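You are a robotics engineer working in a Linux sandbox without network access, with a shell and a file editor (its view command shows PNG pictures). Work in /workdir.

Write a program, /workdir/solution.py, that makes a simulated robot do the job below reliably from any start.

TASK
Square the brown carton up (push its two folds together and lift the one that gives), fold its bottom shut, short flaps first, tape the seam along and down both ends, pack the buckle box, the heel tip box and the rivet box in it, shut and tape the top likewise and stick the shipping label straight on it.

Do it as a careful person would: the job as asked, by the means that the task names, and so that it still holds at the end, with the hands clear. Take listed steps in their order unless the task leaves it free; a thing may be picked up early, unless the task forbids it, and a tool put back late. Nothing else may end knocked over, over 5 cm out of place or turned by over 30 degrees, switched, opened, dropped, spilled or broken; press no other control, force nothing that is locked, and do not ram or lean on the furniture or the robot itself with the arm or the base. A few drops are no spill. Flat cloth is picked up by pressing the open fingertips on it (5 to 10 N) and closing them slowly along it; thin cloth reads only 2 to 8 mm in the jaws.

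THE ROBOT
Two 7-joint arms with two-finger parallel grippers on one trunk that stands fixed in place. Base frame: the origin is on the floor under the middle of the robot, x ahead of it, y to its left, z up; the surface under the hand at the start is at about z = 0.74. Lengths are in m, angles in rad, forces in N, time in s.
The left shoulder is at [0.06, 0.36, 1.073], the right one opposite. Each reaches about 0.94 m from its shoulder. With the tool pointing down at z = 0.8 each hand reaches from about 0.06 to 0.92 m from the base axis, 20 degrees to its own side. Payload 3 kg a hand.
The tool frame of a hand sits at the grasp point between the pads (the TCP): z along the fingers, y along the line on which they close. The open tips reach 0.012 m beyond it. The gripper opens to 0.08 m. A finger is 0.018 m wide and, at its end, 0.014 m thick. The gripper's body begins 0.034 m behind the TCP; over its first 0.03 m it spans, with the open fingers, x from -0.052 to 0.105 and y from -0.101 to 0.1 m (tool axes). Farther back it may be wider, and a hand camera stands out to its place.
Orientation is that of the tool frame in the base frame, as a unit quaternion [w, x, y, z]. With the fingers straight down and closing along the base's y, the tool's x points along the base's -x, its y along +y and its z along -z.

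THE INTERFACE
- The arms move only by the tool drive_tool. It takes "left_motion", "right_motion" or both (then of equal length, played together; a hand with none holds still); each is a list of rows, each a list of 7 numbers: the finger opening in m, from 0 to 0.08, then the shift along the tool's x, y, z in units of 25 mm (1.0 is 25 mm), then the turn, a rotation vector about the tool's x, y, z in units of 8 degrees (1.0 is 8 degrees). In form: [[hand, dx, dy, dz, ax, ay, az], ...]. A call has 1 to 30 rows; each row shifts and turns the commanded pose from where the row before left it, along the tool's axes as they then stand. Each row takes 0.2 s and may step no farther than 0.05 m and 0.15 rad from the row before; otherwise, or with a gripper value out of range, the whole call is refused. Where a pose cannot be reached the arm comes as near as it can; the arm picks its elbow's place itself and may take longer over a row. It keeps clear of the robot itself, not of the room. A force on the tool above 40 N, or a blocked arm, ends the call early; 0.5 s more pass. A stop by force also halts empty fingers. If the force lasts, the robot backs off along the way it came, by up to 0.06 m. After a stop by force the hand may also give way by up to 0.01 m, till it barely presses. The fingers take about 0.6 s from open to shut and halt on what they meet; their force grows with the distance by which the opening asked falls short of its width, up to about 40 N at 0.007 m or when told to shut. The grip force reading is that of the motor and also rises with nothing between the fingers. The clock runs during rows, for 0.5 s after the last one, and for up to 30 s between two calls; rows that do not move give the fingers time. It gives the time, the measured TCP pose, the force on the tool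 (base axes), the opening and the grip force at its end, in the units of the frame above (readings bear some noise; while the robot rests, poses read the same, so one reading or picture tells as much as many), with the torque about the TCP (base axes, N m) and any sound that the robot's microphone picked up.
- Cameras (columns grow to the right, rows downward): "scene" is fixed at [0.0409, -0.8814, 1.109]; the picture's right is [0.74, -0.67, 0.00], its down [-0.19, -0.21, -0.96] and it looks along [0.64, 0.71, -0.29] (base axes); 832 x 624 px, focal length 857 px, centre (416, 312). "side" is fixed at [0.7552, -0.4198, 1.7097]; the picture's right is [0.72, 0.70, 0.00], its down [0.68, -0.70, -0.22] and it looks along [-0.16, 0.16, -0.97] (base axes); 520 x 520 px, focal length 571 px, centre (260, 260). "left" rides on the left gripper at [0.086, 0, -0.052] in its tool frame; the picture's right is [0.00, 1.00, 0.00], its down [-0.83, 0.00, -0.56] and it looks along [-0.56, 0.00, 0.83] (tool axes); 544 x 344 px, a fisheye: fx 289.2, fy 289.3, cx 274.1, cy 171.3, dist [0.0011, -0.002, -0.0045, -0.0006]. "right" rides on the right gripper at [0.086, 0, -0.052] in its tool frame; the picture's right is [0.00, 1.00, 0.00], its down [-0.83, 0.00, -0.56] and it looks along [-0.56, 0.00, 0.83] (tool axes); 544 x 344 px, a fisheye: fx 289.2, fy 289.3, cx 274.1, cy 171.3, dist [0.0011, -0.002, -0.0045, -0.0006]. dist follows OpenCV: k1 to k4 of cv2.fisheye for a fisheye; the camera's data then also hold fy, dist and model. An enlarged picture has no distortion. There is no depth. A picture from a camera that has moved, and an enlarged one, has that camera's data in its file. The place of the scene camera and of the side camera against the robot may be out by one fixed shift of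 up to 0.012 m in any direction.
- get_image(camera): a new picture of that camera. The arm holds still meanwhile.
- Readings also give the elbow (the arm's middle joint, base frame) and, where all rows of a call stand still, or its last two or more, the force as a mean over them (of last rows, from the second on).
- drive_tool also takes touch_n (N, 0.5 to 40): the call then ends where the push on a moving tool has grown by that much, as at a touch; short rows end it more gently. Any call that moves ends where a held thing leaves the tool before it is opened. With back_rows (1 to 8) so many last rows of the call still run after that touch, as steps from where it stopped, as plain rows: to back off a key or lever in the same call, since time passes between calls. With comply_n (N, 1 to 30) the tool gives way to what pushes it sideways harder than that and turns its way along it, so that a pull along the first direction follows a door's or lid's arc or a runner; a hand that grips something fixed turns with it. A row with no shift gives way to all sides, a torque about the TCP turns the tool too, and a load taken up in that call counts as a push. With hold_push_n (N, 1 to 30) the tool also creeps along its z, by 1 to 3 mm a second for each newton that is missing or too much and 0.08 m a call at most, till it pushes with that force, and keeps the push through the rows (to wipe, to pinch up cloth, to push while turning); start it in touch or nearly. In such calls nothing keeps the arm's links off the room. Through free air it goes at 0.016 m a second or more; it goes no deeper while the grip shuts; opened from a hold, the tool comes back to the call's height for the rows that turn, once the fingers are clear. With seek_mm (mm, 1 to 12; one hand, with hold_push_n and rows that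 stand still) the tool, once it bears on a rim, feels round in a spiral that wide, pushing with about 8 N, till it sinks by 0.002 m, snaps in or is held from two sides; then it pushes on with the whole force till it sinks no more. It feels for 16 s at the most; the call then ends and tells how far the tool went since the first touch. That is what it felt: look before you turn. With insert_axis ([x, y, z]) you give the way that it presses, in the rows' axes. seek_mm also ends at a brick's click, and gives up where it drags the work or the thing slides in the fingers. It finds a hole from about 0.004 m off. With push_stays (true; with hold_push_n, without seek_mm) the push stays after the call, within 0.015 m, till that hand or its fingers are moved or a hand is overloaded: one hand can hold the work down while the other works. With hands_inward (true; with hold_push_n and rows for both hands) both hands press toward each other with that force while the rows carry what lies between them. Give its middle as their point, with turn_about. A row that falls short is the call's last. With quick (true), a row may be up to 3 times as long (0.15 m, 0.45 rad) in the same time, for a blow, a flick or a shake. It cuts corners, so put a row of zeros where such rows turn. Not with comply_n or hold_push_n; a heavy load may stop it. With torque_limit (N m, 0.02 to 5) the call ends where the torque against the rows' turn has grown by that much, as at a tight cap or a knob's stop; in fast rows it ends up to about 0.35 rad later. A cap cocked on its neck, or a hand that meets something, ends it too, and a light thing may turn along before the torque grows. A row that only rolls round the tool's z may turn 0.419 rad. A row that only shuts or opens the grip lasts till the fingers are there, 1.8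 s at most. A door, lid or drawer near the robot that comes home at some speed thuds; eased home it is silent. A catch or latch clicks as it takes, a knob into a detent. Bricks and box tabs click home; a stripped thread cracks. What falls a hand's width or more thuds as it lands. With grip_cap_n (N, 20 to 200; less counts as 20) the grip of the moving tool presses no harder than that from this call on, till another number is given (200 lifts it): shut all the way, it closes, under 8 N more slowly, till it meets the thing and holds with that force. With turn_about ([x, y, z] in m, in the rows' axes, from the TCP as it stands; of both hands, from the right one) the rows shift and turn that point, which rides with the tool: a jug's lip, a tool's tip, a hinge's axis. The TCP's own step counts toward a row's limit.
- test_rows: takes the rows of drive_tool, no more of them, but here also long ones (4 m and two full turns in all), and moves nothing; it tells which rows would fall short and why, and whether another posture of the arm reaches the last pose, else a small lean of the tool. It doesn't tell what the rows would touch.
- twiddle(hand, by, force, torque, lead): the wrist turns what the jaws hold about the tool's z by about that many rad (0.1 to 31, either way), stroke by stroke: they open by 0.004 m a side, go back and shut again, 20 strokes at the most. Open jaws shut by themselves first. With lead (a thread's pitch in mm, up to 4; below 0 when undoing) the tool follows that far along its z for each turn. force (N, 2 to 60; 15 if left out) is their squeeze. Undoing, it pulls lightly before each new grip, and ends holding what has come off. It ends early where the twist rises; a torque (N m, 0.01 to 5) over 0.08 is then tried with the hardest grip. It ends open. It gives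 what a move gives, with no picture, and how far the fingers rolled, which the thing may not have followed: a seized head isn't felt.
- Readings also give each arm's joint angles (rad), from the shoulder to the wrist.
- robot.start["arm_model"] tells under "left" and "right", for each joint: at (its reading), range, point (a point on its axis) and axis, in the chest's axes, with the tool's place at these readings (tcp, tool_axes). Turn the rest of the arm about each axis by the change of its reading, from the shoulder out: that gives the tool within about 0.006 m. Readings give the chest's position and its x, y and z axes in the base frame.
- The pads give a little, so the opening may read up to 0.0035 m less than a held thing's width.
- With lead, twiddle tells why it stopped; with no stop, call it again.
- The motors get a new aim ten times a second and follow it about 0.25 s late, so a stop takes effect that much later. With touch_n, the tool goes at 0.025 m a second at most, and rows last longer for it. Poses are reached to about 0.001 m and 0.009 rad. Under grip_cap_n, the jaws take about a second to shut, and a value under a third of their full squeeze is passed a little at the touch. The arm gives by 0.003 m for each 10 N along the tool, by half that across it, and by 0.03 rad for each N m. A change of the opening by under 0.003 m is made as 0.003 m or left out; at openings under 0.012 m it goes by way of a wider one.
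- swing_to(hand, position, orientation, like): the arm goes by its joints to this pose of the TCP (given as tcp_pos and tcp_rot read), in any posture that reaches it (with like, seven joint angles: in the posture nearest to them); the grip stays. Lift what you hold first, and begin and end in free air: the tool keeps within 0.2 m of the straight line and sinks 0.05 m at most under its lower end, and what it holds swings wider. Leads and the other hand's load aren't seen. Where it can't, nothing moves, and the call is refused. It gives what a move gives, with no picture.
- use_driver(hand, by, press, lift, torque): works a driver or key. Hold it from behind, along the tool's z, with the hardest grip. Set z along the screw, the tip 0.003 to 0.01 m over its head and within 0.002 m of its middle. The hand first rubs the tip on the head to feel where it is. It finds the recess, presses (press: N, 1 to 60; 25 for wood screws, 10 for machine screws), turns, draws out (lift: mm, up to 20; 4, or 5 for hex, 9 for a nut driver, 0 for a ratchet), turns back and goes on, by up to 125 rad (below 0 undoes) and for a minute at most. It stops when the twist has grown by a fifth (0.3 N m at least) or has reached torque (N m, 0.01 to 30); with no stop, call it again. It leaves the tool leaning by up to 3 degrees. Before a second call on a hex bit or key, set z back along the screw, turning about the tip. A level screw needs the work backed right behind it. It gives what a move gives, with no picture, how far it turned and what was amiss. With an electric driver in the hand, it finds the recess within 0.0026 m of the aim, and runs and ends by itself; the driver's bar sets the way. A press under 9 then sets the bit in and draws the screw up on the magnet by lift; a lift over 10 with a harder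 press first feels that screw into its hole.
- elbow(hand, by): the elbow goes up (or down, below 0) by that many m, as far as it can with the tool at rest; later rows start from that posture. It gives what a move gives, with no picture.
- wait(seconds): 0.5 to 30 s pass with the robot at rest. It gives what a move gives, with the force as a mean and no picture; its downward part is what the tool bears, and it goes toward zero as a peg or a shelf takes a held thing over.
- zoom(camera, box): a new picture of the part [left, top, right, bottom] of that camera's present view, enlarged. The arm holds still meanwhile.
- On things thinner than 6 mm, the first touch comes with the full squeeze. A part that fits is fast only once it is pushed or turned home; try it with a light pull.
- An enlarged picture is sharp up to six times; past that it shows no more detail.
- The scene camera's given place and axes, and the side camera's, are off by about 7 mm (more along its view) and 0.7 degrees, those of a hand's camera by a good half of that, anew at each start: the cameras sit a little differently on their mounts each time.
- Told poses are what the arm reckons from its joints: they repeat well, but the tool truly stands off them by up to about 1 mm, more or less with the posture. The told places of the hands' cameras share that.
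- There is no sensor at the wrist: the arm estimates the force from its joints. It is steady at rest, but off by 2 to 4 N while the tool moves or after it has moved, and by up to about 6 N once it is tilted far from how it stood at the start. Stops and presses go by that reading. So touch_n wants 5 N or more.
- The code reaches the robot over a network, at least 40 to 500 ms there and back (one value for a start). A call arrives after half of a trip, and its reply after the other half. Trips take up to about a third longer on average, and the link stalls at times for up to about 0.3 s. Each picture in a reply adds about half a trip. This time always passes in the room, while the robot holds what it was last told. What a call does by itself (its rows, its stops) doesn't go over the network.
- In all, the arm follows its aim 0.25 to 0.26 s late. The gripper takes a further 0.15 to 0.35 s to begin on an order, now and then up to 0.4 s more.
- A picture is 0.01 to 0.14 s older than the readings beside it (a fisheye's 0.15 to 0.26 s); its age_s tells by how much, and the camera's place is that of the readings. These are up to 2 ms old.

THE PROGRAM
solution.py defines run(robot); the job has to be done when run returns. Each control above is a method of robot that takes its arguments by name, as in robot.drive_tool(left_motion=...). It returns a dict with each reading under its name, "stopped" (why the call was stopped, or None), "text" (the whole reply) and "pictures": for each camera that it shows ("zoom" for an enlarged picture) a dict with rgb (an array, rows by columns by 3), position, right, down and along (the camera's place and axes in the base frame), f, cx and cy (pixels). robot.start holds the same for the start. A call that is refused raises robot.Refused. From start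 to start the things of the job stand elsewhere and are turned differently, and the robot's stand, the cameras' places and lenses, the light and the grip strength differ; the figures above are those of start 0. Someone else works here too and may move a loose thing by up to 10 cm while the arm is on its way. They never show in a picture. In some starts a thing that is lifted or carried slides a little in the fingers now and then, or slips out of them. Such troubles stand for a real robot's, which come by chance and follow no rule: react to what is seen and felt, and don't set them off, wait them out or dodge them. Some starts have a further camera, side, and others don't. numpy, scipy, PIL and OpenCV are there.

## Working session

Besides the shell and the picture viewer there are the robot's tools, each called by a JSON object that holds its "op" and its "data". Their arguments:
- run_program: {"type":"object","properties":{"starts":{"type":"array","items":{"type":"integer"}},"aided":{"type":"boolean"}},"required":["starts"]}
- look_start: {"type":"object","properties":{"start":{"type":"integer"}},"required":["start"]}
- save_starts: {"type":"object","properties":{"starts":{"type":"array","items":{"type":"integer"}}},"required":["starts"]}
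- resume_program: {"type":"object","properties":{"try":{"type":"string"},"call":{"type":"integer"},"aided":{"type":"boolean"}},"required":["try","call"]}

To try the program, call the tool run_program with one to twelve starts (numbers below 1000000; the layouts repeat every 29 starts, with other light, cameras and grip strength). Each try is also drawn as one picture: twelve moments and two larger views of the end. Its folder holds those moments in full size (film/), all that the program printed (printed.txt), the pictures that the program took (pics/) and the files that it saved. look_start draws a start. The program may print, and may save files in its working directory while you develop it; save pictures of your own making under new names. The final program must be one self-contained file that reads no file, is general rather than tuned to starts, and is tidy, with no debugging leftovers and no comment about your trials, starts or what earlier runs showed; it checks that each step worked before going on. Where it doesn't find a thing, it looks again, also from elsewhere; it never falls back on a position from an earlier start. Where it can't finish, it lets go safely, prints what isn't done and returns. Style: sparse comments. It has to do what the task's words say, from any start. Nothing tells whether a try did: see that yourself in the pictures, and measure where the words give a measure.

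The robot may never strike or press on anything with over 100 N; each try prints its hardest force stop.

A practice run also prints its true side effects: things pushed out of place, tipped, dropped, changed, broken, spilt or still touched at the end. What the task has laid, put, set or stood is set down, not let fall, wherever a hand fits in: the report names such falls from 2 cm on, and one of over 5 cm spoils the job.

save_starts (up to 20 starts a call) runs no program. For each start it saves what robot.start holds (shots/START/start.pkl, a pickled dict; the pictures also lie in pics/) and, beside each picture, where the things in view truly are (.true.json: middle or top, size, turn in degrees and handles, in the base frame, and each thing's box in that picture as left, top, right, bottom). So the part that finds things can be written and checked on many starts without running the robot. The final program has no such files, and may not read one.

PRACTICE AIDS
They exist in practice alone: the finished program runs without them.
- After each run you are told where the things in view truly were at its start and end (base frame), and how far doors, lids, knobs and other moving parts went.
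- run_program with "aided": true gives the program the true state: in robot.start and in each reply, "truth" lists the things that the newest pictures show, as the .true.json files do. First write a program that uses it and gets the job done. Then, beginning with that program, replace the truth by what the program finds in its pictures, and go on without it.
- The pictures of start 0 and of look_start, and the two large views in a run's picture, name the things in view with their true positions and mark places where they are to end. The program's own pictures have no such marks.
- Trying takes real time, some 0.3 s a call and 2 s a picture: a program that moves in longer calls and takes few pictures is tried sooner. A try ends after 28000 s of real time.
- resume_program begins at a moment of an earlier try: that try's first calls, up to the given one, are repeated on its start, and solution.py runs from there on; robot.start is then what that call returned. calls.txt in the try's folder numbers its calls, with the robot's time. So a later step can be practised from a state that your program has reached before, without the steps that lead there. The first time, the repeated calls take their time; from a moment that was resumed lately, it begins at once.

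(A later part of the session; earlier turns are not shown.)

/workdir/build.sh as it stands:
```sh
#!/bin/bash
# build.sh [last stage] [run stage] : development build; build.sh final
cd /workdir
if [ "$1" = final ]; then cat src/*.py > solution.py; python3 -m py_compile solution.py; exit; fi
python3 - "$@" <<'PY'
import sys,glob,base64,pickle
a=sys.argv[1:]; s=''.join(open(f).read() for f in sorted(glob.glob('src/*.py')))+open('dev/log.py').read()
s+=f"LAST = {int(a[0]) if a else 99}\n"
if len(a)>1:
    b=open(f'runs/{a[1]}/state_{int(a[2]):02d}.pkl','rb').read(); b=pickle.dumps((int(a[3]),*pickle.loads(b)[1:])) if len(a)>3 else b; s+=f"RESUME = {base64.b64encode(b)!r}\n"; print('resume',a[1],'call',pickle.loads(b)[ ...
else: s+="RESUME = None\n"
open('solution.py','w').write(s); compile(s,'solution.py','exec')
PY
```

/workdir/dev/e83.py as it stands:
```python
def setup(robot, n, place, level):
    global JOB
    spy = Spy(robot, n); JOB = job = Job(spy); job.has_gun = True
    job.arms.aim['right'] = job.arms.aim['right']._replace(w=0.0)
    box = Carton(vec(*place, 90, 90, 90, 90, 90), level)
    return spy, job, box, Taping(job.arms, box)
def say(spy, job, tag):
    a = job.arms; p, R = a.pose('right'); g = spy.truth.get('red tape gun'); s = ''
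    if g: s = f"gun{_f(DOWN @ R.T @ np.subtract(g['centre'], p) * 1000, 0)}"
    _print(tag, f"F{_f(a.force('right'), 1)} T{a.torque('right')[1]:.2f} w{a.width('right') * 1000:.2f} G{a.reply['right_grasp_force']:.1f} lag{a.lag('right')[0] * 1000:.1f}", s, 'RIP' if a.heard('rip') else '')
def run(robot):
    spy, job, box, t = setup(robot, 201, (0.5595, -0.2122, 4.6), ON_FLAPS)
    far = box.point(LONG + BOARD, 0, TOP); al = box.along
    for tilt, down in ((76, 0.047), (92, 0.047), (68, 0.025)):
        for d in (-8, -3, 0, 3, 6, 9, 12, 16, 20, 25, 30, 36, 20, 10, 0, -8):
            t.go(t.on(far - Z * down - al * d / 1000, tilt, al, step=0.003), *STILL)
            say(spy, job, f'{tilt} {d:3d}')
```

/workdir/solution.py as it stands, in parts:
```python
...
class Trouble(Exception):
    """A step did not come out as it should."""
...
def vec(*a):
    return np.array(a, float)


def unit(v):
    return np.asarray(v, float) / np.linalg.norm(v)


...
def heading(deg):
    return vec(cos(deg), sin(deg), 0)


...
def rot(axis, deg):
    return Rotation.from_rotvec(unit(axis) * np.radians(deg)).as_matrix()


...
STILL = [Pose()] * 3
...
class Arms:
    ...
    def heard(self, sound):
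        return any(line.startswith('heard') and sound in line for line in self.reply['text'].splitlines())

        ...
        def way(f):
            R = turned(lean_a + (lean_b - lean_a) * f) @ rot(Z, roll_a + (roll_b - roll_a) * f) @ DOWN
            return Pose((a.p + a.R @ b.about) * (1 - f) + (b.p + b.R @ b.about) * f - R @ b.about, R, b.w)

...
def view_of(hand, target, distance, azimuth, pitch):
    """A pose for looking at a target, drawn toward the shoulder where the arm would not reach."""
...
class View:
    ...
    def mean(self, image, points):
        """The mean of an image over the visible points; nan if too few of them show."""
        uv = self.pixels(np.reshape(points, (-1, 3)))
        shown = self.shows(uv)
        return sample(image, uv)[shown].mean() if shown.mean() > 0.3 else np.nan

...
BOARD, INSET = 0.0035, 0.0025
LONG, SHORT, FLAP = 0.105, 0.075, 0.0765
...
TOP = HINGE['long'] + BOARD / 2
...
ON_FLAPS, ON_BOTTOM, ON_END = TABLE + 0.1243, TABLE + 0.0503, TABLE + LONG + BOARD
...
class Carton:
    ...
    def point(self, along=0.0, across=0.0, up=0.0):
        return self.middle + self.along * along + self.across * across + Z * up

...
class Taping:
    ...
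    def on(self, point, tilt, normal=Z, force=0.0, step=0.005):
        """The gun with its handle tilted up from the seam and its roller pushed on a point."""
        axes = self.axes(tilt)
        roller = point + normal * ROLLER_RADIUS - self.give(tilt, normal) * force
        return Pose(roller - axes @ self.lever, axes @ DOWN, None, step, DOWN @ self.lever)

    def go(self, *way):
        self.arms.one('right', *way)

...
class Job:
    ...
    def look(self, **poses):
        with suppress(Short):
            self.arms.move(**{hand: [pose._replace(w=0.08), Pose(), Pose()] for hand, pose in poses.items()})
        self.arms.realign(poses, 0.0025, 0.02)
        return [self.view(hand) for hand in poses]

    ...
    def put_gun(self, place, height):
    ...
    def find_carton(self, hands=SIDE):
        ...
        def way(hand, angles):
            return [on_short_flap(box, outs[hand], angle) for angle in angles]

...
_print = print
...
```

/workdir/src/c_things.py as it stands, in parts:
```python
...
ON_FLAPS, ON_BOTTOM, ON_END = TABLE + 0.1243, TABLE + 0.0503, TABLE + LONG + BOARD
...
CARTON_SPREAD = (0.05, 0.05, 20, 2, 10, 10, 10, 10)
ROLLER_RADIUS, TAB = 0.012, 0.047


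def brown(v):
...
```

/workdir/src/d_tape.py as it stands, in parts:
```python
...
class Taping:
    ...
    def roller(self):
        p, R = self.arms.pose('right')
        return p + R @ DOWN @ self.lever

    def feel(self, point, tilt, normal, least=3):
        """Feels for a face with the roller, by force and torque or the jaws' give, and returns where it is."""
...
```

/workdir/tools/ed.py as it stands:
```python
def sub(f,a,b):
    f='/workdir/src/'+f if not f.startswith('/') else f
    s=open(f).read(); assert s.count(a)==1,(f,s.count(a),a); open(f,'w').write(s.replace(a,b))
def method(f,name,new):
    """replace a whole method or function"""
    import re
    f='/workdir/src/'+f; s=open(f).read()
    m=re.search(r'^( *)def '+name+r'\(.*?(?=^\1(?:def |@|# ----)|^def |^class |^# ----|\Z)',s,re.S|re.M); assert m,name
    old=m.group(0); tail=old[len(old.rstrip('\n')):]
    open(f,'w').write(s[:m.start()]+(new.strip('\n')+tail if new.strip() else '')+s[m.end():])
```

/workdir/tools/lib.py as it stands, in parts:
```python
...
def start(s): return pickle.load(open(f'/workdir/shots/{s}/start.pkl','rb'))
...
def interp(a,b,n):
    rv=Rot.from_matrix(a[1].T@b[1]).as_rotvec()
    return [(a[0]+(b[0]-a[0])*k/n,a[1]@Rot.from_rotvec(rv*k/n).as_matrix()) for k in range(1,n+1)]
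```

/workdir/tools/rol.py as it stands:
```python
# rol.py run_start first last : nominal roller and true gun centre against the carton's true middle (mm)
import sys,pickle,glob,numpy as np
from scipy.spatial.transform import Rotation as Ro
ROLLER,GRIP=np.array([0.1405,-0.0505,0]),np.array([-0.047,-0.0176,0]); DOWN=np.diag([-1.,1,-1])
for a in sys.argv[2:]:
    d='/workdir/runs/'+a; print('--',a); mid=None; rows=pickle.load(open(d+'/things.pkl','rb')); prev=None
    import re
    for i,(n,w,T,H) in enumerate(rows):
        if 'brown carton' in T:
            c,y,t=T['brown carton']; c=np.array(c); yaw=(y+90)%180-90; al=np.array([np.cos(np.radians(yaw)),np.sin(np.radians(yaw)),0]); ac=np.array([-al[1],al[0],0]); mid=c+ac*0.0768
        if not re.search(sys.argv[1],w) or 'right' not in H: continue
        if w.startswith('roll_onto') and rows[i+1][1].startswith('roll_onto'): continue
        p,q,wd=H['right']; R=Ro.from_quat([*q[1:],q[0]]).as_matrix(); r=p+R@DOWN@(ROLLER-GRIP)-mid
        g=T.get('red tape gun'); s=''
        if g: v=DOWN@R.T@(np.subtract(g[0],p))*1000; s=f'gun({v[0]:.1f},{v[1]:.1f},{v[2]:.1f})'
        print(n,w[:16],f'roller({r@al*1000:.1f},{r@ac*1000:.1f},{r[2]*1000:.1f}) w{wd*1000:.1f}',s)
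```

{"op": "resume_program", "data": {"try": "082_start106", "call": 201, "aided": true}}

```text
start 106: the program ran to its end; ended at 587 s after 49 calls; force stops 0; side effects: none; picture: runs/083_start106/film.png
truly, at the start (base frame, m): brown carton middle [0.687, -0.181, 0.742], turned -80.0 degrees; buckle box middle [0.593, 0.065, 0.766], turned 163.0 degrees; brown carton inside top [0.646, -0.189, 0.818], turned -80.0 degrees; heel tip box middle [0.618, 0.149, 0.767], turned 163.0 degrees; rivet box middle [0.642, 0.229, 0.764], turned 163.0 degrees; shipping label middle [0.796, 0.044, 0.815], turned -85.0 degrees; brown carton front bottom flap middle [0.602, -0.196, 0.742], turned to 0.0 degrees (shut 90.0, open 0.0); brown carton back bottom flap middle [0.628, -0.344, 0.751], turned to 0.0 degrees (shut 90.0, open 0.0); brown carton left bottom flap middle [0.601, -0.166, 0.748], turned to 0.0 degrees (shut 90.0, open 0.0); brown carton right bottom flap middle [0.637, -0.373, 0.744], turned to -0.0 degrees (shut 90.0, open 0.0); brown carton back wall middle [0.713, -0.329, 0.751], turned to 178.0 degrees (shut 90.0, open 0.0); brown carton left wall middle [0.682, -0.152, 0.748], turned to 2.0 degrees (shut 90.0, open 0.0); brown carton right wall middle [0.718, -0.359, 0.744], turned to 2.0 degrees (shut 90.0, open 0.0); brown carton left top flap middle [0.764, -0.138, 0.748], turned to 0.0 degrees (shut 90.0, open 0.0); brown carton front top flap middle [0.773, -0.167, 0.742], turned to 0.0 degrees (shut 90.0, open 0.0); brown carton back top flap middle [0.798, -0.315, 0.751], turned to 0.0 degrees (shut 90.0, open 0.0)
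truly, at the end (base frame, m): brown carton middle [0.197, -0.478, 0.096], turned 3.0 degrees; buckle box middle [0.593, 0.065, 0.766], turned 163.0 degrees; brown carton inside top [0.2, -0.554, 0.054], turned 3.0 degrees; heel tip box middle [0.618, 0.149, 0.767], turned 163.0 degrees; rivet box middle [0.642, 0.229, 0.764], turned 163.0 degrees; shipping label middle [0.796, 0.044, 0.815], turned -85.0 degrees; order board middle [0.627, 0.143, 0.744], turned 73.0 degrees; label feeder middle [0.834, 0.048, 0.777], turned -85.0 degrees
truly, parts that move: brown carton front bottom flap turns from 90 (shut) to 0 (open) degrees: 0 at the start, 0 to 90.3 on the way, 51.8 at the end; brown carton back bottom flap turns from 90 (shut) to 0 (open) degrees: 0 at the start, 0 to 90.3 on the way, 52.2 at the end; brown carton left bottom flap turns from 90 (shut) to 0 (open) degrees: 0 at the start, 0 to 90 on the way, 87.8 at the end; brown carton right bottom flap turns from 90 (shut) to 0 (open) degrees: -0 at the start, -0 to 90 on the way, 87.8 at the end; brown carton back wall turns from 90 (shut) to 0 (open) degrees: 178 at the start, 90.4 to 178 on the way, 91 at the end; brown carton left wall turns from 90 (shut) to 0 (open) degrees: 2 at the start, 2 to 89.6 on the way, 89 at the end; brown carton right wall turns from 90 (shut) to 0 (open) degrees: 2 at the start, 2 to 2 on the way, 2 at the end; brown carton left top flap turns from 90 (shut) to 0 (open) degrees: 0 at the start, 0 to 0 on the way, 0 at the end
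5 3.2) T-0.26 w0.00 G14.2 lag-0.1 gun(361 252 -122) 
76  20 F(3.0 -1.8 1.7) T-0.09 w0.00 G14.2 lag-0.0 gun(362 255 -122) 
76  25 F(1.7 -0.1 1.7) T-0.07 w0.00 G14.3 lag0.1 gun(363 261 -122) 
76  30 F(2.6 -1.5 1.6) T-0.06 w0.00 G14.7 lag-0.7 gun(364 265 -123) 
76  36 F(2.2 -2.7 2.0) T-0.17 w0.00 G14.2 lag-0.4  
76  20 F(1.0 -1.9 1.1) T-0.11 w0.00 G14.1 lag-0.2 gun(362 256 -122) 
76  10 F(0.8 -0.9 1.2) T-0.13 w0.00 G14.4 lag0.2 gun(360 247 -122) 
76   0 F(2.4 -1.0 1.2) T-0.09 w0.00 G14.3 lag-0.1 gun(358 236 -122) 
76  -8 F(1.7 -1.5 1.2) T-0.03 w0.00 G14.0 lag0.5 gun(356 229 -122) 
92  -8 F(3.2 -0.3 0.9) T-0.26 w0.00 G14.8 lag0.1 gun(279 264 -120) 
92  -3 F(2.1 -1.5 1.7) T-0.26 w0.00 G14.0 lag0.3 gun(279 269 -120) 
92   0 F(1.4 -1.4 1.8) T-0.13 w0.00 G14.6 lag-0.2 gun(279 272 -121) 
92   3 F(3.5 -2.4 1.6) T-0.18 w0.00 G14.9 lag-0.1 gun(279 275 -121) 
92   6 F(1.3 -0.2 0.3) T-0.24 w0.00 G14.4 lag0.1 gun(279 277 -121) 
92   9 F(0.9 -1.7 0.0) T-0.23 w0.00 G13.9 lag0.0 gun(279 280 -121) 
92  12 F(2.0 -2.0 0.8) T-0.22 w0.00 G14.1 lag-0.1 gun(279 284 -121) 
92  16 F(1.3 0.3 0.0) T-0.25 w0.00 G14.8 lag0.3 gun(279 288 -120) 
92  20 F(1.8 -2.5 3.0) T-0.16 w0.00 G14.8 lag0.1 gun(278 292 -121) 
92  25 F(2.8 -1.5 2.6) T-0.27 w0.00 G14.1 lag0.8 gun(278 298 -120) 
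92  30 F(3.5 0.4 2.0) T-0.23 w0.00 G14.3 lag0.3 gun(278 302 -120) 
92  36 F(1.7 -2.5 2.3) T-0.24 w0.00 G14.1 lag-0.3 gun(277 308 -121) 
92  20 F(1.9 -1.2 0.7) T-0.28 w0.00 G14.3 lag0.6 gun(278 292 -121) 
92  10 F(1.7 -2.9 2.9) T-0.20 w0.00 G13.7 lag0.0 gun(278 282 -120) 
92   0 F(2.0 -1.2 2.3) T-0.17 w0.00 G15.0 lag0.3 gun(278 272 -121) 
92  -8 F(1.1 -2.1 2.8) T-0.13 w0.00 G14.5 lag0.1 gun(279 264 -120) 
68  -8 F(2.8 0.0 1.3) T-0.08 w0.00 G14.6 lag-0.3  
68  -3 F(3.2 -1.7 2.8) T-0.17 w0.00 G14.6 lag0.2  
68   0 F(2.0 -1.0 1.9) T-0.23 w0.00 G14.2 lag0.3  
68   3 F(4.8 -1.4 1.4) T-0.26 w0.00 G14.2 lag0.1  
68   6 F(2.1 -3.3 0.9) T-0.14 w0.00 G14.2 lag-0.2  
68   9 F(2.5 -1.4 1.2) T-0.16 w0.00 G14.0 lag-0.2  
68  12 F(3.5 -0.1 1.1) T-0.08 w0.00 G14.2 lag-0.4  
68  16 F(0.8 -1.4 1.9) T-0.20 w0.00 G14.7 lag-0.2  
68  20 F(1.9 -1.1 1.3) T-0.19 w0.00 G14.8 lag-0.3  
68  25 F(4.4 -4.5 0.7) T-0.20 w0.00 G14.8 lag-0.4  
68  30 F(7.3 -2.3 1.9) T-0.16 w0.00 G14.2 lag-1.2  
68  36 F(8.0 -6.4 2.9) T-0.16 w0.00 G14.5 lag-1.1  
68  20 F(1.9 -1.9 1.4) T-0.08 w0.00 G14.5 lag-0.4  
68  10 F(1.0 -1.5 1.6) T-0.14 w0.00 G14.7 lag0.0  
68   0 F(1.2 -2.2 2.2) T-0.04 w0.00 G14.5 lag0.4  
68  -8 F(1.1 -1.9 1.9) T-0.06 w0.00 G14.5 lag0.3
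```

```bash
cd /workdir/runs; for d in 0[5-8]*; do [ -f $d/trace.txt ] && awk -v d=$d '/^[0-9]/{t=$2+0} /pick:|grip_handle|take_gun|pinch/{if($0~/w2[12]\.|w4[0-9]\.|w5[0-3]\./ && !p){p=t}} /^== /{st=$3} /w(60|80|79|59)\./&&/pick/{p=0} /left the tool/{s=$0; sub(/ C\(.*STOP/,"",s); sub(/\(right hand\).*|\(left hand\).*/,"",s); sub(/L\([^)]*\) F\([^)]*\) w[0-9.]* R/,"R",s); print d, st, "dt=" t-p, substr(s,1,110); p=0}' $d/trace.txt; done
```

```text
057_start24 tape_shut dt=7 210 454s tape_seam:1238 drive R(0.610 -0.535 1.040) F(0 2 2) w0.0 T0.07 row 6 
058_start24 tape_shut dt=6 135 298s straighten_gun:1248 drive R(0.599 -0.629 0.975) F(-1 0 0) w0.0 T-0.20 row 11 
060_start2 pack dt=4 216 448s put_in:1382 drive R(0.560 -0.075 0.970) F(1 2 -1) w42.1 row 6 
069_start21 tape_shut dt=12 127 271s straighten_gun:1297 drive R(0.720 -0.475 1.129) F(3 -0 5) w0.0 T-0.28 G14 row 30 
070_start21 tape_shut dt=277 135 277s straighten_gun:1297 drive R(0.710 -0.480 1.152) F(2 -0 5) w0.0 T-0.33 G14 row 3 
071_start12 tape_shut dt=18 180 365s feel:772 drive R(0.742 -0.124 1.043) F(1 1 -1) w0.0 T0.05 G17 row 10 
071_start24 tape_shut dt=4 330 717s pick:969 drive R(0.607 -0.683 0.800) F(-1 0 1) w0.0 row 4 
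071_start24 tape_shut dt=71 371 798s put_gun:982 drive R(0.599 -0.682 0.939) F(-0 2 1) w0.0 T0.03 G19 row 20 
074_start24 tape_shut dt=7 126 283s straighten:833 drive R(0.600 -0.681 0.865) F(-2 1 2) w0.0 T-0.15 G18 row 4 
075_start18 tape_shut dt=6 322 698s straighten:833 drive R(0.518 -0.630 0.909) F(0 2 -2) w0.0 T0.01 G30 row 7 
075_start22 tape_shut dt=10 338 651s straighten:833 drive R(0.735 -0.362 1.033) F(-0 0 0) w0.0 T0.03 G20 row 26 
075_start22 tape_shut dt=6 393 742s fetch_gun:1097 drive R(0.585 -0.577 0.939) F(-2 0 2) w0.0 row 19 
077_start30 pack dt=4 248 507s put_in:1626 drive R(0.492 0.068 0.898) F(-1 -1 0) w33.3 row 3 
077_start44 pack dt=4 260 541s put_in:1626 drive L(0.419 0.236 0.875) F(1 -1 0) w28.4 row 3 
077_start50 tape_shut dt=3 123 270s pick:1035 drive R(0.598 -0.747 0.800) F(2 2 -2) w0.0 row 4 
077_start50 tape_shut dt=8 136 288s straighten:842 drive R(0.599 -0.748 0.919) F(2 2 -2) w0.0 T0.14 G28 row 7 
077_start52 tape_shut dt=6 334 664s straighten:842 drive R(0.520 -0.677 0.879) F(0 1 1) w0.0 T0.12 G25 row 5 
081_start106 tape_shut dt=16 126 308s far_end:901 drive R(0.769 -0.198 1.071) F(3 -2 2) w0.0 T-0.17 G16 row 6 
082_start106 tape_shut dt=19 127 310s far_end:903 drive R(0.766 -0.181 1.066) F(2 -0 2) w0.0 T-0.21 G16 row 7 
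082_start106 tape_shut dt=18 306 736s far_end:903 drive R(0.732 -0.200 1.053) F(2 -2 0) w0.0 T-0.11 G16 row 10 
082_start106 tape_shut dt=128 484 1166s swing:262 swing R(0.277 -0.346 1.169) F(1 -3 2) w42.4 stopped 
```

```bash
cd /workdir; grep -m1 -B2 'hold_shut' runs/078_start35/trace.txt | cut -c1-150; head -3 runs/078_start35/trace.txt | cut -c1-100; grep -n '^120 ' runs/078_start35/calls.txt; wc -l runs/078_start35/calls.txt; head -3 runs/078_start35/calls.txt; grep -n -A12 'def far_end' runs/078_start35/solution.py | head -30
```

```text
102 219s find_carton:1461 drive L(0.534 -0.033 1.118) F(-1 -4 -1) w79.7 R(0.534 -0.297 1.119) F(-2 -1 1) w79.9 C(0.600 -0.240 0.864) y14 t90 w89 B:87,
   fit fit_carton (0.5817 -0.1654) (14.3 89.0 47.4 86.0 38.9 79.6) m0.94
105 223s hold_shut:1558 drive L(0.524 -0.180 1.029) F(2 -1 -0) w79.7 R(0.470 -0.496 1.081) F(1 -0 -0) w79.9 C(0.600 -0.240 0.864) y14 t90 w89 B:87,87,
== 4 tape_shut after call 101
102 219s find_carton:1461 drive L(0.534 -0.033 1.118) F(-1 -4 -1) w79.7 R(0.534 -0.297 1.119) F(-2 -
   fit fit_carton (0.5817 -0.1654) (14.3 89.0 47.4 86.0 38.9 79.6) m0.94
120:120 256.1 s drive_tool
161 runs/078_start35/calls.txt
1 1.8 s drive_tool
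2 1.9 s get_image
3 2.1 s get_image
845:    def far_end(self):
846-        """Rolls the tape up the far end, till it is heard to come off the roll. Returns where that corner was felt.
847-
848-        Weak jaws lean the handle over the carton, so that the gun's own weight helps to press."""
849-        along, grip = self.along, self.arms.reply['right_grasp_force']
850-        tilt = np.interp(grip, (24, 30), (76, 92))
851-        far = self.box.point(LONG + BOARD, 0, TOP)
852-        clear = far + along * 0.008 - Z * TAB
853-        self.go(self.on(far + along * 0.012 - self.across * 0.113 - Z * 0.02, 92, along, step=0.02),
854-                self.on(clear + along * 0.008, 92, along, step=0.02), self.on(clear, tilt, along, step=0.004), *STILL)
855-        sag = clear + along * ROLLER_RADIUS - self.roller()
856-        far = self.feel(far + sag - Z * TAB, tilt, along) + Z * TAB
857-        for force in vec(5.8, 8, 10) + 3 * (grip < 30):
```

```bash
cd /workdir; python3 - <<'EOF'
s=open('dev/e83.py').read()
i=s.index('def run')
open('dev/ex.py','w').write(s[:i])
open('dev/e84.py','w').write('''
def run(robot):
    spy, job, box, t = setup(robot, 120, (0.5850, -0.1712, 14.8), ON_FLAPS)
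    far = box.point(LONG + BOARD, 0, TOP); al = box.along
    for tilt, down in ((76, 0.047), (92, 0.047), (68, 0.025)):
        for d in (-8, 0, 4, 8, 12, 16, 20, 25, 30, 36, 16, -8):
            t.go(t.on(far - Z * down - al * d / 1000, tilt, al, step=0.003), *STILL)
            say(spy, job, f'{tilt} {d:3d}')
''')
EOF
./build.sh; cat dev/ex.py dev/e84.py >> solution.py; python3 tools/rol.py 'far_end|feel' 078_start35 | head -12
```

```text
-- 078_start35
120 far_end:853 roller(128.1,4.7,3.8) w21.9 gun(49.2,16.7,1.5)
121 feel:827 roller(126.3,4.8,3.1) w21.9 gun(48.8,17.6,1.4)
122 feel:831 roller(122.8,5.5,2.8) w21.9 gun(49.3,17.1,1.1)
123 feel:831 roller(121.7,4.9,2.8) w21.9 gun(48.3,17.2,1.2)
124 feel:831 roller(121.0,5.3,3.1) w21.9 gun(48.8,17.7,1.5)
125 feel:831 roller(120.8,5.1,3.1) w21.9 gun(48.7,16.8,1.5)
126 far_end:858 roller(118.6,5.3,62.0) w21.9 gun(50.4,16.9,1.2)
128 feel:827 roller(100.7,4.2,72.0) w21.9 gun(50.0,16.7,1.3)
129 feel:831 roller(100.7,5.5,67.8) w21.9 gun(49.8,17.0,1.7)
130 feel:831 roller(100.3,5.7,66.2) w21.9 gun(50.3,17.3,1.9)
131 feel:831 roller(100.9,5.1,66.0) w21.9 gun(50.2,17.1,1.3)
```

{"op": "resume_program", "data": {"try": "078_start35", "call": 120, "aided": true}}

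```text
start 35: the program ran to its end; ended at 331 s after 37 calls; force stops 0; side effects: ct carton back bottom is still touched; ct carton front bottom is still touched; ct gun is still touched; picture: runs/084_start35/film.png
truly, at the start (base frame, m): brown carton middle [0.592, -0.237, 0.742], turned -73.0 degrees; buckle box middle [0.473, 0.104, 0.766], turned 123.0 degrees; brown carton inside top [0.552, -0.249, 0.818], turned -73.0 degrees; heel tip box middle [0.546, 0.152, 0.767], turned 123.0 degrees; rivet box middle [0.617, 0.198, 0.764], turned 123.0 degrees; shipping label middle [0.743, 0.024, 0.815], turned -97.0 degrees; brown carton back bottom flap middle [0.555, -0.405, 0.751], turned to 0.0 degrees (shut 90.0, open 0.0); brown carton front bottom flap middle [0.51, -0.263, 0.742], turned to 0.0 degrees (shut 90.0, open 0.0); brown carton left bottom flap middle [0.504, -0.233, 0.748], turned to 0.0 degrees (shut 90.0, open 0.0); brown carton right bottom flap middle [0.567, -0.433, 0.744], turned to -0.0 degrees (shut 90.0, open 0.0); brown carton back wall middle [0.637, -0.38, 0.751], turned to 178.0 degrees (shut 90.0, open 0.0); brown carton left wall middle [0.583, -0.208, 0.748], turned to 2.0 degrees (shut 90.0, open 0.0); brown carton right wall middle [0.646, -0.408, 0.744], turned to 2.0 degrees (shut 90.0, open 0.0); order board middle [0.549, 0.142, 0.744], turned 33.0 degrees; brown carton back top flap middle [0.719, -0.354, 0.751], turned to 0.0 degrees (shut 90.0, open 0.0); brown carton left top flap middle [0.661, -0.183, 0.748], turned to 0.0 degrees (shut 90.0, open 0.0)
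truly, at the end (base frame, m): brown carton middle [0.602, -0.246, 0.864], turned 15.0 degrees; buckle box middle [0.473, 0.104, 0.766], turned 123.0 degrees; brown carton inside top [0.583, -0.172, 0.906], turned 15.0 degrees; heel tip box middle [0.546, 0.152, 0.767], turned 123.0 degrees; rivet box middle [0.617, 0.198, 0.764], turned 123.0 degrees; shipping label middle [0.743, 0.024, 0.815], turned -97.0 degrees; brown carton left bottom flap middle [0.517, -0.189, 0.908], turned to 90.0 degrees (shut 90.0, open 0.0); brown carton back bottom flap middle [0.574, -0.134, 0.912], turned to 90.3 degrees (shut 90.0, open 0.0); brown carton front bottom flap middle [0.592, -0.209, 0.912], turned to 90.2 degrees (shut 90.0, open 0.0); brown carton left wall middle [0.48, -0.199, 0.864], turned to 89.5 degrees (shut 90.0, open 0.0); red tape gun middle [0.708, -0.139, 1.026], turned 6.0 degrees; brown carton back wall middle [0.564, -0.097, 0.864], turned to 90.5 degrees (shut 90.0, open 0.0); brown carton right bottom flap middle [0.65, -0.154, 0.908], turned to 90.0 degrees (shut 90.0, open 0.0); brown carton left top flap middle [0.48, -0.199, 0.782], turned to 0.0 degrees (shut 90.0, open 0.0); brown carton back top flap middle [0.565, -0.098, 0.778], turned to 0.7 degrees (shut 90.0, open 0.0); brown carton front top flap middle [0.602, -0.246, 0.778], turned to 0.7 degrees (shut 90.0, open 0.0)
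truly, parts that move: brown carton back bottom flap turns from 90 (shut) to 0 (open) degrees: 0 at the start, -2 to 90.3 on the way, 90.3 at the end; brown carton front bottom flap turns from 90 (shut) to 0 (open) degrees: 0 at the start, -0.3 to 90.2 on the way, 90.2 at the end; brown carton left bottom flap turns from 90 (shut) to 0 (open) degrees: 0 at the start, 0 to 112.2 on the way, 90 at the end; brown carton right bottom flap turns from 90 (shut) to 0 (open) degrees: -0 at the start, -0 to 111.6 on the way, 90 at the end; brown carton back wall turns from 90 (shut) to 0 (open) degrees: 178 at the start, 45.9 to 178 on the way, 90.5 at the end; brown carton left wall turns from 90 (shut) to 0 (open) degrees: 2 at the start, 2 to 134.1 on the way, 89.5 at the end; brown carton right wall turns from 90 (shut) to 0 (open) degrees: 2 at the start, 2 to 134.1 on the way, 89.5 at the end; brown carton back top flap turns from 90 (shut) to 0 (open) degrees: 0 at the start, 0 to 1.2 on the way, 0.7 at the end
76  -8 F(0.0 0.1 -5.9) T0.32 w21.90 G20.8 lag-0.2 gun(49 17 1) 
76   0 F(0.5 0.5 -3.0) T0.22 w21.90 G20.5 lag0.6 gun(49 17 2) 
76   4 F(2.6 0.9 -4.6) T-0.01 w21.90 G20.9 lag-0.4 gun(49 17 1) 
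76   8 F(3.0 2.5 -5.7) T-0.37 w22.10 G21.5 lag-0.7 gun(48 18 1) 
76  12 F(4.9 1.8 -3.9) T-0.36 w22.40 G20.6 lag-1.0 gun(48 19 1) 
76  16 F(5.5 1.5 -2.4) T-0.45 w23.00 G21.3 lag-1.5 gun(49 20 1) 
76  20 F(5.8 2.0 -3.2) T-0.44 w23.50 G21.1 lag-1.4 gun(48 21 2) 
76  25 F(6.1 3.1 -3.9) T-0.45 w24.00 G20.8 lag-1.4 gun(48 23 2) 
76  30 F(5.5 1.9 -2.3) T-0.48 w24.60 G20.9 lag-1.3 gun(48 24 1) 
76  36 F(6.0 1.3 -5.0) T-0.51 w25.40 G21.1 lag-1.9 gun(47 26 1) 
76  16 F(2.3 -0.2 -2.3) T-0.05 w23.20 G21.3 lag-1.2 gun(51 21 1) 
76  -8 F(-0.8 0.3 -3.2) T0.23 w21.90 G20.7 lag-0.3 gun(53 17 1) 
92  -8 F(-0.9 0.4 -3.0) T0.10 w21.90 G21.5 lag-0.2 gun(53 17 1) 
92   0 F(-0.4 0.7 -3.6) T0.17 w21.90 G21.0 lag0.2 gun(53 18 1) 
92   4 F(2.1 1.3 -4.1) T-0.14 w21.90 G21.3 lag-0.8 gun(53 17 1) 
92   8 F(4.3 2.0 -3.7) T-0.37 w22.10 G20.9 lag-0.3 gun(53 18 0) 
92  12 F(2.6 -0.4 -5.2) T-0.40 w22.40 G21.2 lag-1.0 gun(53 19 1) 
92  16 F(4.2 0.0 -3.4) T-0.45 w22.70 G20.5 lag-0.8 gun(53 20 1) 
92  20 F(4.1 1.1 -3.6) T-0.39 w23.20 G20.8 lag-1.1 gun(52 21 1) 
92  25 F(3.1 1.3 -3.9) T-0.43 w23.80 G21.3 lag-1.3 gun(53 22 1) 
92  30 F(3.8 2.9 -3.0) T-0.52 w24.30 G21.2 lag-0.8 gun(52 24 1) 
92  36 F(3.6 0.0 -3.7) T-0.49 w24.80 G20.6 lag-0.8 gun(51 26 1) 
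92  16 F(1.4 -1.0 -3.5) T-0.14 w23.20 G21.0 lag-0.7 gun(55 21 1) 
92  -8 F(-0.9 -2.2 -3.0) T0.07 w21.90 G21.2 lag-0.4 gun(57 18 1) 
68  -8 F(0.5 -1.3 -3.6) T0.32 w21.90 G21.1 lag-0.7 gun(56 17 1) 
68   0 F(0.0 -1.8 -4.0) T0.24 w21.90 G20.9 lag-0.5 gun(57 18 1) 
68   4 F(0.4 1.1 -3.1) T0.17 w21.90 G20.9 lag-0.7 gun(57 17 0) 
68   8 F(3.6 3.4 -4.1) T-0.33 w21.90 G20.8 lag-1.0 gun(56 17 0) 
68  12 F(4.6 3.7 -4.0) T-0.42 w22.10 G21.1 lag-0.9 gun(57 19 1) 
68  16 F(5.5 2.6 -3.4) T-0.46 w22.70 G21.3 lag-0.8 gun(57 20 1) 
68  20 F(4.9 2.0 -5.0) T-0.32 w23.00 G21.5 lag-1.1 gun(56 21 1) 
68  25 F(5.2 -0.1 -5.2) T-0.36 w23.50 G21.1 lag-1.2 gun(56 23 1) 
68  30 F(5.9 1.5 -2.3) T-0.44 w24.00 G20.7 lag-2.0 gun(56 23 1) 
68  36 F(9.3 1.5 -3.2) T-0.45 w24.30 G20.5 lag-2.7 gun(56 25 1) 
68  16 F(2.7 2.1 -4.2) T-0.19 w23.00 G20.8 lag-0.4 gun(58 21 1) 
68  -8 F(-0.5 -0.1 -2.6) T0.40 w21.90 G20.7 lag-0.2 gun(59 17 0)
```

```bash
cd /workdir; cat > dev/e85.py <<'EOF'
def run(robot):
    spy, job, box, t = setup(robot, 120, (0.5850, -0.1712, 14.8), ON_FLAPS)
    far = box.point(LONG + BOARD, 0, TOP); al = box.along
    def wrung(down, tilt, wring, step=0.005, force=4):
        p = t.on(far - Z * down, tilt, al, force, step); return p._replace(R=rot(box.across, wring) @ p.R)
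    t.go(t.on(far - Z * 0.047 + al * 0.004, 73, al, step=0.003), *STILL); say(spy, job, 'free')
    for down, tilt, wring in ((47, 73, 0), (47, 73, 4), (47, 73, 8), (47, 73, 12), (47, 73, 16), (35, 72, 16), (22, 70, 16), (10, 68, 16), (0, 66, 16)):
        t.go(wrung(down / 1000, tilt, wring), *STILL); say(spy, job, f'{down} {tilt} {wring}')
    t.go(t.on(far, 66, al), *STILL); say(spy, job, 'unwrung')
    t.go(t.on(far + Z * 0.003, 66, unit(al + Z)), *STILL); say(spy, job, 'corner')
    t.go(t.on(far + Z * 0.02 - al * 0.011, 84), *STILL); say(spy, job, 'above')
EOF
./build.sh; cat dev/ex.py dev/e85.py >> solution.py
```

```text
(no output)
```

{"op": "resume_program", "data": {"try": "078_start35", "call": 120, "aided": true}}

```text
start 35: the program ran to its end; ended at 280 s after 13 calls; force stops 0; side effects: ct carton back bottom is still touched; ct carton front bottom is still touched; ct gun is still touched; picture: runs/085_start35/film.png
truly, at the start (base frame, m): brown carton middle [0.592, -0.237, 0.742], turned -73.0 degrees; buckle box middle [0.473, 0.104, 0.766], turned 123.0 degrees; brown carton inside top [0.552, -0.249, 0.818], turned -73.0 degrees; heel tip box middle [0.546, 0.152, 0.767], turned 123.0 degrees; rivet box middle [0.617, 0.198, 0.764], turned 123.0 degrees; shipping label middle [0.743, 0.024, 0.815], turned -97.0 degrees; brown carton back bottom flap middle [0.555, -0.405, 0.751], turned to 0.0 degrees (shut 90.0, open 0.0); brown carton front bottom flap middle [0.51, -0.263, 0.742], turned to 0.0 degrees (shut 90.0, open 0.0); brown carton left bottom flap middle [0.504, -0.233, 0.748], turned to 0.0 degrees (shut 90.0, open 0.0); brown carton right bottom flap middle [0.567, -0.433, 0.744], turned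 to -0.0 degrees (shut 90.0, open 0.0); brown carton back wall middle [0.637, -0.38, 0.751], turned to 178.0 degrees (shut 90.0, open 0.0); brown carton left wall middle [0.583, -0.208, 0.748], turned to 2.0 degrees (shut 90.0, open 0.0); brown carton right wall middle [0.646, -0.408, 0.744], turned to 2.0 degrees (shut 90.0, open 0.0); order board middle [0.549, 0.142, 0.744], turned 33.0 degrees; brown carton back top flap middle [0.719, -0.354, 0.751], turned to 0.0 degrees (shut 90.0, open 0.0); brown carton left top flap middle [0.661, -0.183, 0.748], turned to 0.0 degrees (shut 90.0, open 0.0)
truly, at the end (base frame, m): brown carton middle [0.603, -0.246, 0.864], turned 15.0 degrees; buckle box middle [0.473, 0.104, 0.766], turned 123.0 degrees; brown carton inside top [0.583, -0.172, 0.906], turned 15.0 degrees; heel tip box middle [0.546, 0.152, 0.767], turned 123.0 degrees; rivet box middle [0.617, 0.198, 0.764], turned 123.0 degrees; shipping label middle [0.743, 0.024, 0.815], turned -97.0 degrees; brown carton left bottom flap middle [0.517, -0.189, 0.908], turned to 90.0 degrees (shut 90.0, open 0.0); brown carton back bottom flap middle [0.574, -0.134, 0.912], turned to 90.3 degrees (shut 90.0, open 0.0); brown carton front bottom flap middle [0.593, -0.209, 0.912], turned to 90.2 degrees (shut 90.0, open 0.0); brown carton left wall middle [0.48, -0.199, 0.864], turned to 89.5 degrees (shut 90.0, open 0.0); red tape gun middle [0.714, -0.139, 1.083], turned -20.0 degrees; brown carton back wall middle [0.564, -0.097, 0.864], turned to 90.5 degrees (shut 90.0, open 0.0); brown carton right bottom flap middle [0.65, -0.154, 0.908], turned to 90.0 degrees (shut 90.0, open 0.0); brown carton left top flap middle [0.48, -0.199, 0.782], turned to 0.0 degrees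 (shut 90.0, open 0.0); brown carton back top flap middle [0.565, -0.097, 0.778], turned to 0.6 degrees (shut 90.0, open 0.0); brown carton right wall middle [0.687, -0.144, 0.864], turned to 89.5 degrees (shut 90.0, open 0.0)
truly, parts that move: brown carton back bottom flap turns from 90 (shut) to 0 (open) degrees: 0 at the start, 0 to 90.3 on the way, 90.3 at the end; brown carton front bottom flap turns from 90 (shut) to 0 (open) degrees: 0 at the start, 0 to 90.2 on the way, 90.2 at the end; brown carton left bottom flap turns from 90 (shut) to 0 (open) degrees: 0 at the start, 0 to 90 on the way, 90 at the end; brown carton right bottom flap turns from 90 (shut) to 0 (open) degrees: -0 at the start, -0 to 90 on the way, 90 at the end; brown carton back wall turns from 90 (shut) to 0 (open) degrees: 178 at the start, 90.5 to 178 on the way, 90.5 at the end; brown carton left wall turns from 90 (shut) to 0 (open) degrees: 2 at the start, 2 to 89.5 on the way, 89.5 at the end; brown carton right wall turns from 90 (shut) to 0 (open) degrees: 2 at the start, 2 to 89.5 on the way, 89.5 at the end; brown carton back top flap turns from 90 (shut) to 0 (open) degrees: 0 at the start, 0 to 0.6 on the way, 0.6 at the end
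free F(1.7 -1.0 -1.6) T0.25 w21.90 G21.1 lag0.2 gun(49 18 2) 
47 73 0 F(5.7 2.0 -5.4) T-0.33 w22.10 G21.0 lag-0.8 gun(48 18 1) 
47 73 4 F(5.2 0.9 -1.9) T-0.56 w23.20 G21.2 lag-0.9 gun(49 21 1) 
47 73 8 F(5.8 1.2 -1.2) T-0.46 w24.80 G21.1 lag-0.6 gun(48 25 1) 
47 73 12 F(6.7 1.9 -1.8) T-0.50 w26.20 G20.6 lag-1.1 gun(47 28 1) 
47 73 16 F(6.6 1.3 -0.2) T-0.68 w27.80 G21.5 lag-1.7 gun(46 31 1) 
35 72 16 F(5.0 1.3 -4.0) T-0.40 w28.10 G20.8 lag-0.5 gun(45 31 1) 
22 70 16 F(1.5 1.3 -4.9) T-0.39 w27.80 G21.1 lag-0.2 gun(46 31 1) RIP
10 68 16 F(3.2 -0.8 -4.3) T-0.33 w27.80 G21.4 lag-0.7 gun(46 31 1) RIP
0 66 16 F(4.3 0.8 -3.2) T-0.28 w27.80 G21.0 lag-0.6 gun(46 30 2) 
unwrung F(1.6 -0.5 -5.5) T0.44 w21.90 G21.5 lag0.1 gun(56 17 1) 
corner F(0.7 1.3 -5.4) T0.34 w21.90 G21.1 lag0.1 gun(56 16 1) 
above F(-1.3 1.9 -5.2) T0.22 w21.90 G21.1 lag0.7 gun(56 17 1)
```

```bash
cd /workdir; awk '$1>=136 && $1<=175 {printf "%s:%s%s ", $1, $2, ($4=="get_image"?"i":"")}' runs/080_start106/calls.txt; echo; echo; awk '$2>=735 && $2<=860 {printf "%s:%s%s ", $1, $2, ($4=="get_image"?"i":"")}' runs/080_start106/calls.txt
```

```text
136:337.2 137:338.9 138:340.6 139:342.5 140:344.2 141:346.0 142:347.7 143:349.4 144:351.1 145:353.0 146:355.7 147:362.6 148:369.5 149:371.8 150:374.9 151:376.1 152:377.2 153:382.1 154:383.8 155:385.7 156:387.4 157:389.1 158:390.9 159:392.6 160:395.9 161:398.8 162:402.3 163:405.6 164:408.1 165:410.3 166:415.7 167:417.6 168:420.1 169:422.1 170:423.4 171:426.9 172:427.3i 173:427.9i 174:431.3 175:431.7i 

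317:736.5 318:739.4 319:741.2 320:744.5 321:746.4 322:747.9 323:753.6 324:754.0i 325:754.6i 326:756.5 327:758.3 328:758.7i 329:759.3i 330:762.9 331:766.8 332:769.5 333:769.9i 334:772.3 335:772.7i 336:774.6 337:776.7 338:778.7 339:779.8 340:781.5 341:782.6 342:783.7 343:790.6 344:794.1 345:800.6 346:802.4 347:804.3 348:806.0 349:807.7 350:809.4 351:811.1 352:812.8 353:817.9 354:821.4 355:828.1 356:831.6 357:838.7 358:842.2 359:844.5 360:846.8 361:848.3 362:850.0 363:852.5 364:858.2 
```

```bash
cd /workdir; cp -r src v/src_bak_1400; python3 - <<'EOF'
exec(open('tools/ed.py').read())
method('d_tape.py','far_end','''
    def far_end(self):
        """Rolls the tape up the far end, till it is heard to come off the roll. Returns where that corner was felt.

        Weak jaws press with the gun's weight leaning over the carton, and wring the handle more and more on the way."""
        along, weak = self.along, np.interp(self.arms.reply['right_grasp_force'], (23, 30), (1, 0))
        tilt, wring = 92 - 19 * weak, 13 * weak
        far = self.box.point(LONG + BOARD, 0, TOP)
        clear = far + along * 0.008 - Z * TAB
        self.go(self.on(far + along * 0.012 - self.across * 0.113 - Z * 0.02, 92, along, step=0.02),
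                self.on(clear + along * 0.008, 92, along, step=0.02), self.on(clear, tilt, along, step=0.004), *STILL)
        sag = clear + along * ROLLER_RADIUS - self.roller()
        far = self.feel(far + sag - Z * TAB, tilt, along) + Z * TAB
        for force in (6.5, 8.5, 10.5):
            foot, top = self.on(far - Z * TAB, tilt, along, force, 0.002), self.on(far, tilt - wring / 2, along, force)
            self.lever = self.lever + X * CREEP * wring
            self.go(foot, top._replace(R=rot(self.across, wring) @ top.R), self.on(far, tilt - wring / 2, along, 3),
                    self.on(far + Z * 0.003, tilt, unit(along + Z)))
            if self.arms.heard('rip'):
                return far
            self.go(self.on(far + along * 0.004, tilt, along), self.on(far + along * 0.004 - Z * TAB, tilt, along))
        raise Trouble('the tape did not take on the far end')
''')
sub('c_things.py','ROLLER_RADIUS, TAB = 0.012, 0.047\n','ROLLER_RADIUS, TAB = 0.012, 0.047\nCREEP = 0.00045  # how far the handle works out of the jaws for each degree that it is wrung\n')
EOF
cat > dev/ex2.py <<'EOF'
def true_box(robot, level):
    c = {t['name']: t for t in robot.start['truth']}['brown carton']; yaw = (c['yaw'] + 90) % 180 - 90
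    return vec(*(np.array(c['centre']) + heading(yaw + 90) * 0.0768)[:2], yaw)
def profile(job, box):
    near, far = (box.point(end * (LONG + BOARD), 0, TOP) for end in (-1, 1))
    views = job.look(left=view_of('left', near, 0.34, box.yaw - 58, 48), right=view_of('right', far, 0.36, box.yaw + 120, 48))
    for name, view, end in zip(('near', 'far'), views, (near, far)):
        def tint(p): patch = [p + box.across * u for u in (-0.003, 0, 0.003)]; return vec(view.mean(view.warm, patch), view.mean(view.sunny, patch))
        _print(name, ''.join('#' if min(np.abs(tint(end - Z * d + box.across * 0.011 * s) - tint(end - Z * d + box.across * 0.045 * s)).sum() for s in (-1, 1)) > 0.04 else '.' for d in np.arange(0.001, 0.07, 0.002)))
EOF
cat > dev/e86.py <<'EOF'
def run(robot):
    place = true_box(robot, ON_BOTTOM); _print(place)
    spy, job, box, t = setup(robot, 344, place, ON_BOTTOM)
    job.place, job.level, job.lower, job.lifted_from = place, ON_BOTTOM, 90, {'tape gun': vec(0.6712, -0.5754, 13.1)}
    job.arms.aim['left'] = job.arms.aim['left']._replace(p=job.arms.aim['left'].p - Z * 0.004)
    t.straighten = lambda: None
    try: t.run()
    except Trouble as e: _print('TROUBLE', e); return
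    job.put_gun(job.lifted_from['tape gun'], 0.2); job.flaps = (90, 90)
    box = job.find_carton(); profile(job, box)
EOF
./build.sh; cat dev/ex.py dev/ex2.py dev/e86.py >> solution.py;  awk 'length>120' src/*.py
```

```text
(no output)
```

{"op": "resume_program", "data": {"try": "080_start106", "call": 344, "aided": true}}

```text
start 106: the program ran to its end; ended at 917 s after 48 calls; force stops 0; side effects: none; picture: runs/086_start106/film.png
truly, at the start (base frame, m): brown carton middle [0.687, -0.181, 0.742], turned -80.0 degrees; buckle box middle [0.593, 0.065, 0.766], turned 163.0 degrees; brown carton inside top [0.646, -0.189, 0.818], turned -80.0 degrees; heel tip box middle [0.618, 0.149, 0.767], turned 163.0 degrees; rivet box middle [0.642, 0.229, 0.764], turned 163.0 degrees; shipping label middle [0.796, 0.044, 0.815], turned -85.0 degrees; brown carton front bottom flap middle [0.602, -0.196, 0.742], turned to 0.0 degrees (shut 90.0, open 0.0); brown carton back bottom flap middle [0.628, -0.344, 0.751], turned to 0.0 degrees (shut 90.0, open 0.0); brown carton left bottom flap middle [0.601, -0.166, 0.748], turned to 0.0 degrees (shut 90.0, open 0.0); brown carton right bottom flap middle [0.637, -0.373, 0.744], turned to -0.0 degrees (shut 90.0, open 0.0); brown carton back wall middle [0.713, -0.329, 0.751], turned to 178.0 degrees (shut 90.0, open 0.0); brown carton left wall middle [0.682, -0.152, 0.748], turned to 2.0 degrees (shut 90.0, open 0.0); brown carton right wall middle [0.718, -0.359, 0.744], turned to 2.0 degrees (shut 90.0, open 0.0); brown carton left top flap middle [0.764, -0.138, 0.748], turned to 0.0 degrees (shut 90.0, open 0.0); brown carton front top flap middle [0.773, -0.167, 0.742], turned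 to 0.0 degrees (shut 90.0, open 0.0); brown carton back top flap middle [0.798, -0.315, 0.751], turned to 0.0 degrees (shut 90.0, open 0.0)
truly, at the end (base frame, m): brown carton middle [0.598, -0.244, 0.79], turned -167.0 degrees; buckle box middle [0.58, -0.168, 0.761], turned 102.0 degrees; brown carton inside top [0.581, -0.17, 0.748], turned -167.0 degrees; heel tip box middle [0.632, -0.157, 0.766], turned 102.0 degrees; shipping label middle [0.796, 0.044, 0.815], turned -85.0 degrees; brown carton right top flap middle [0.513, -0.184, 0.834], turned to 90.0 degrees (shut 90.0, open 0.0); brown carton left top flap middle [0.647, -0.155, 0.834], turned to 90.0 degrees (shut 90.0, open 0.0); brown carton back top flap middle [0.571, -0.132, 0.838], turned to 90.3 degrees (shut 90.0, open 0.0); brown carton right wall middle [0.476, -0.193, 0.79], turned to 89.6 degrees (shut 90.0, open 0.0); brown carton front top flap middle [0.589, -0.207, 0.838], turned to 90.1 degrees (shut 90.0, open 0.0); brown carton left wall middle [0.684, -0.146, 0.79], turned to 89.6 degrees (shut 90.0, open 0.0); brown carton back wall middle [0.563, -0.095, 0.79], turned to 90.4 degrees (shut 90.0, open 0.0); carton leaflet middle [1.011, -0.255, 0.873], turned -86.0 degrees; brown carton left bottom flap middle [0.647, -0.155, 0.745], turned to 89.7 degrees (shut 90.0, open 0.0); brown carton back bottom flap middle [0.571, -0.132, 0.742], turned to 90.0 degrees (shut 90.0, open 0.0); brown carton front bottom flap middle [0.589, -0.207, 0.742], turned to 90.0 degrees (shut 90.0, open 0.0)
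truly, parts that move: brown carton front bottom flap turns from 90 (shut) to 0 (open) degrees: 0 at the start, -0.7 to 90.3 on the way, 90 at the end; brown carton back bottom flap turns from 90 (shut) to 0 (open) degrees: 0 at the start, -2 to 90.3 on the way, 90 at the end; brown carton left bottom flap turns from 90 (shut) to 0 (open) degrees: 0 at the start, 0 to 108.8 on the way, 89.7 at the end; brown carton right bottom flap turns from 90 (shut) to 0 (open) degrees: -0 at the start, -0 to 112.9 on the way, 89.7 at the end; brown carton back wall turns from 90 (shut) to 0 (open) degrees: 178 at the start, 45 to 178 on the way, 90.4 at the end; brown carton left wall turns from 90 (shut) to 0 (open) degrees: 2 at the start, 2 to 135 on the way, 89.6 at the end; brown carton right wall turns from 90 (shut) to 0 (open) degrees: 2 at the start, 2 to 135 on the way, 89.6 at the end; brown carton left top flap turns from 90 (shut) to 0 (open) degrees: 0 at the start, -2.6 to 111.4 on the way, 90 at the end
[ 0.5797 -0.1692 13.    ]
near ###################################
far ###################################
```

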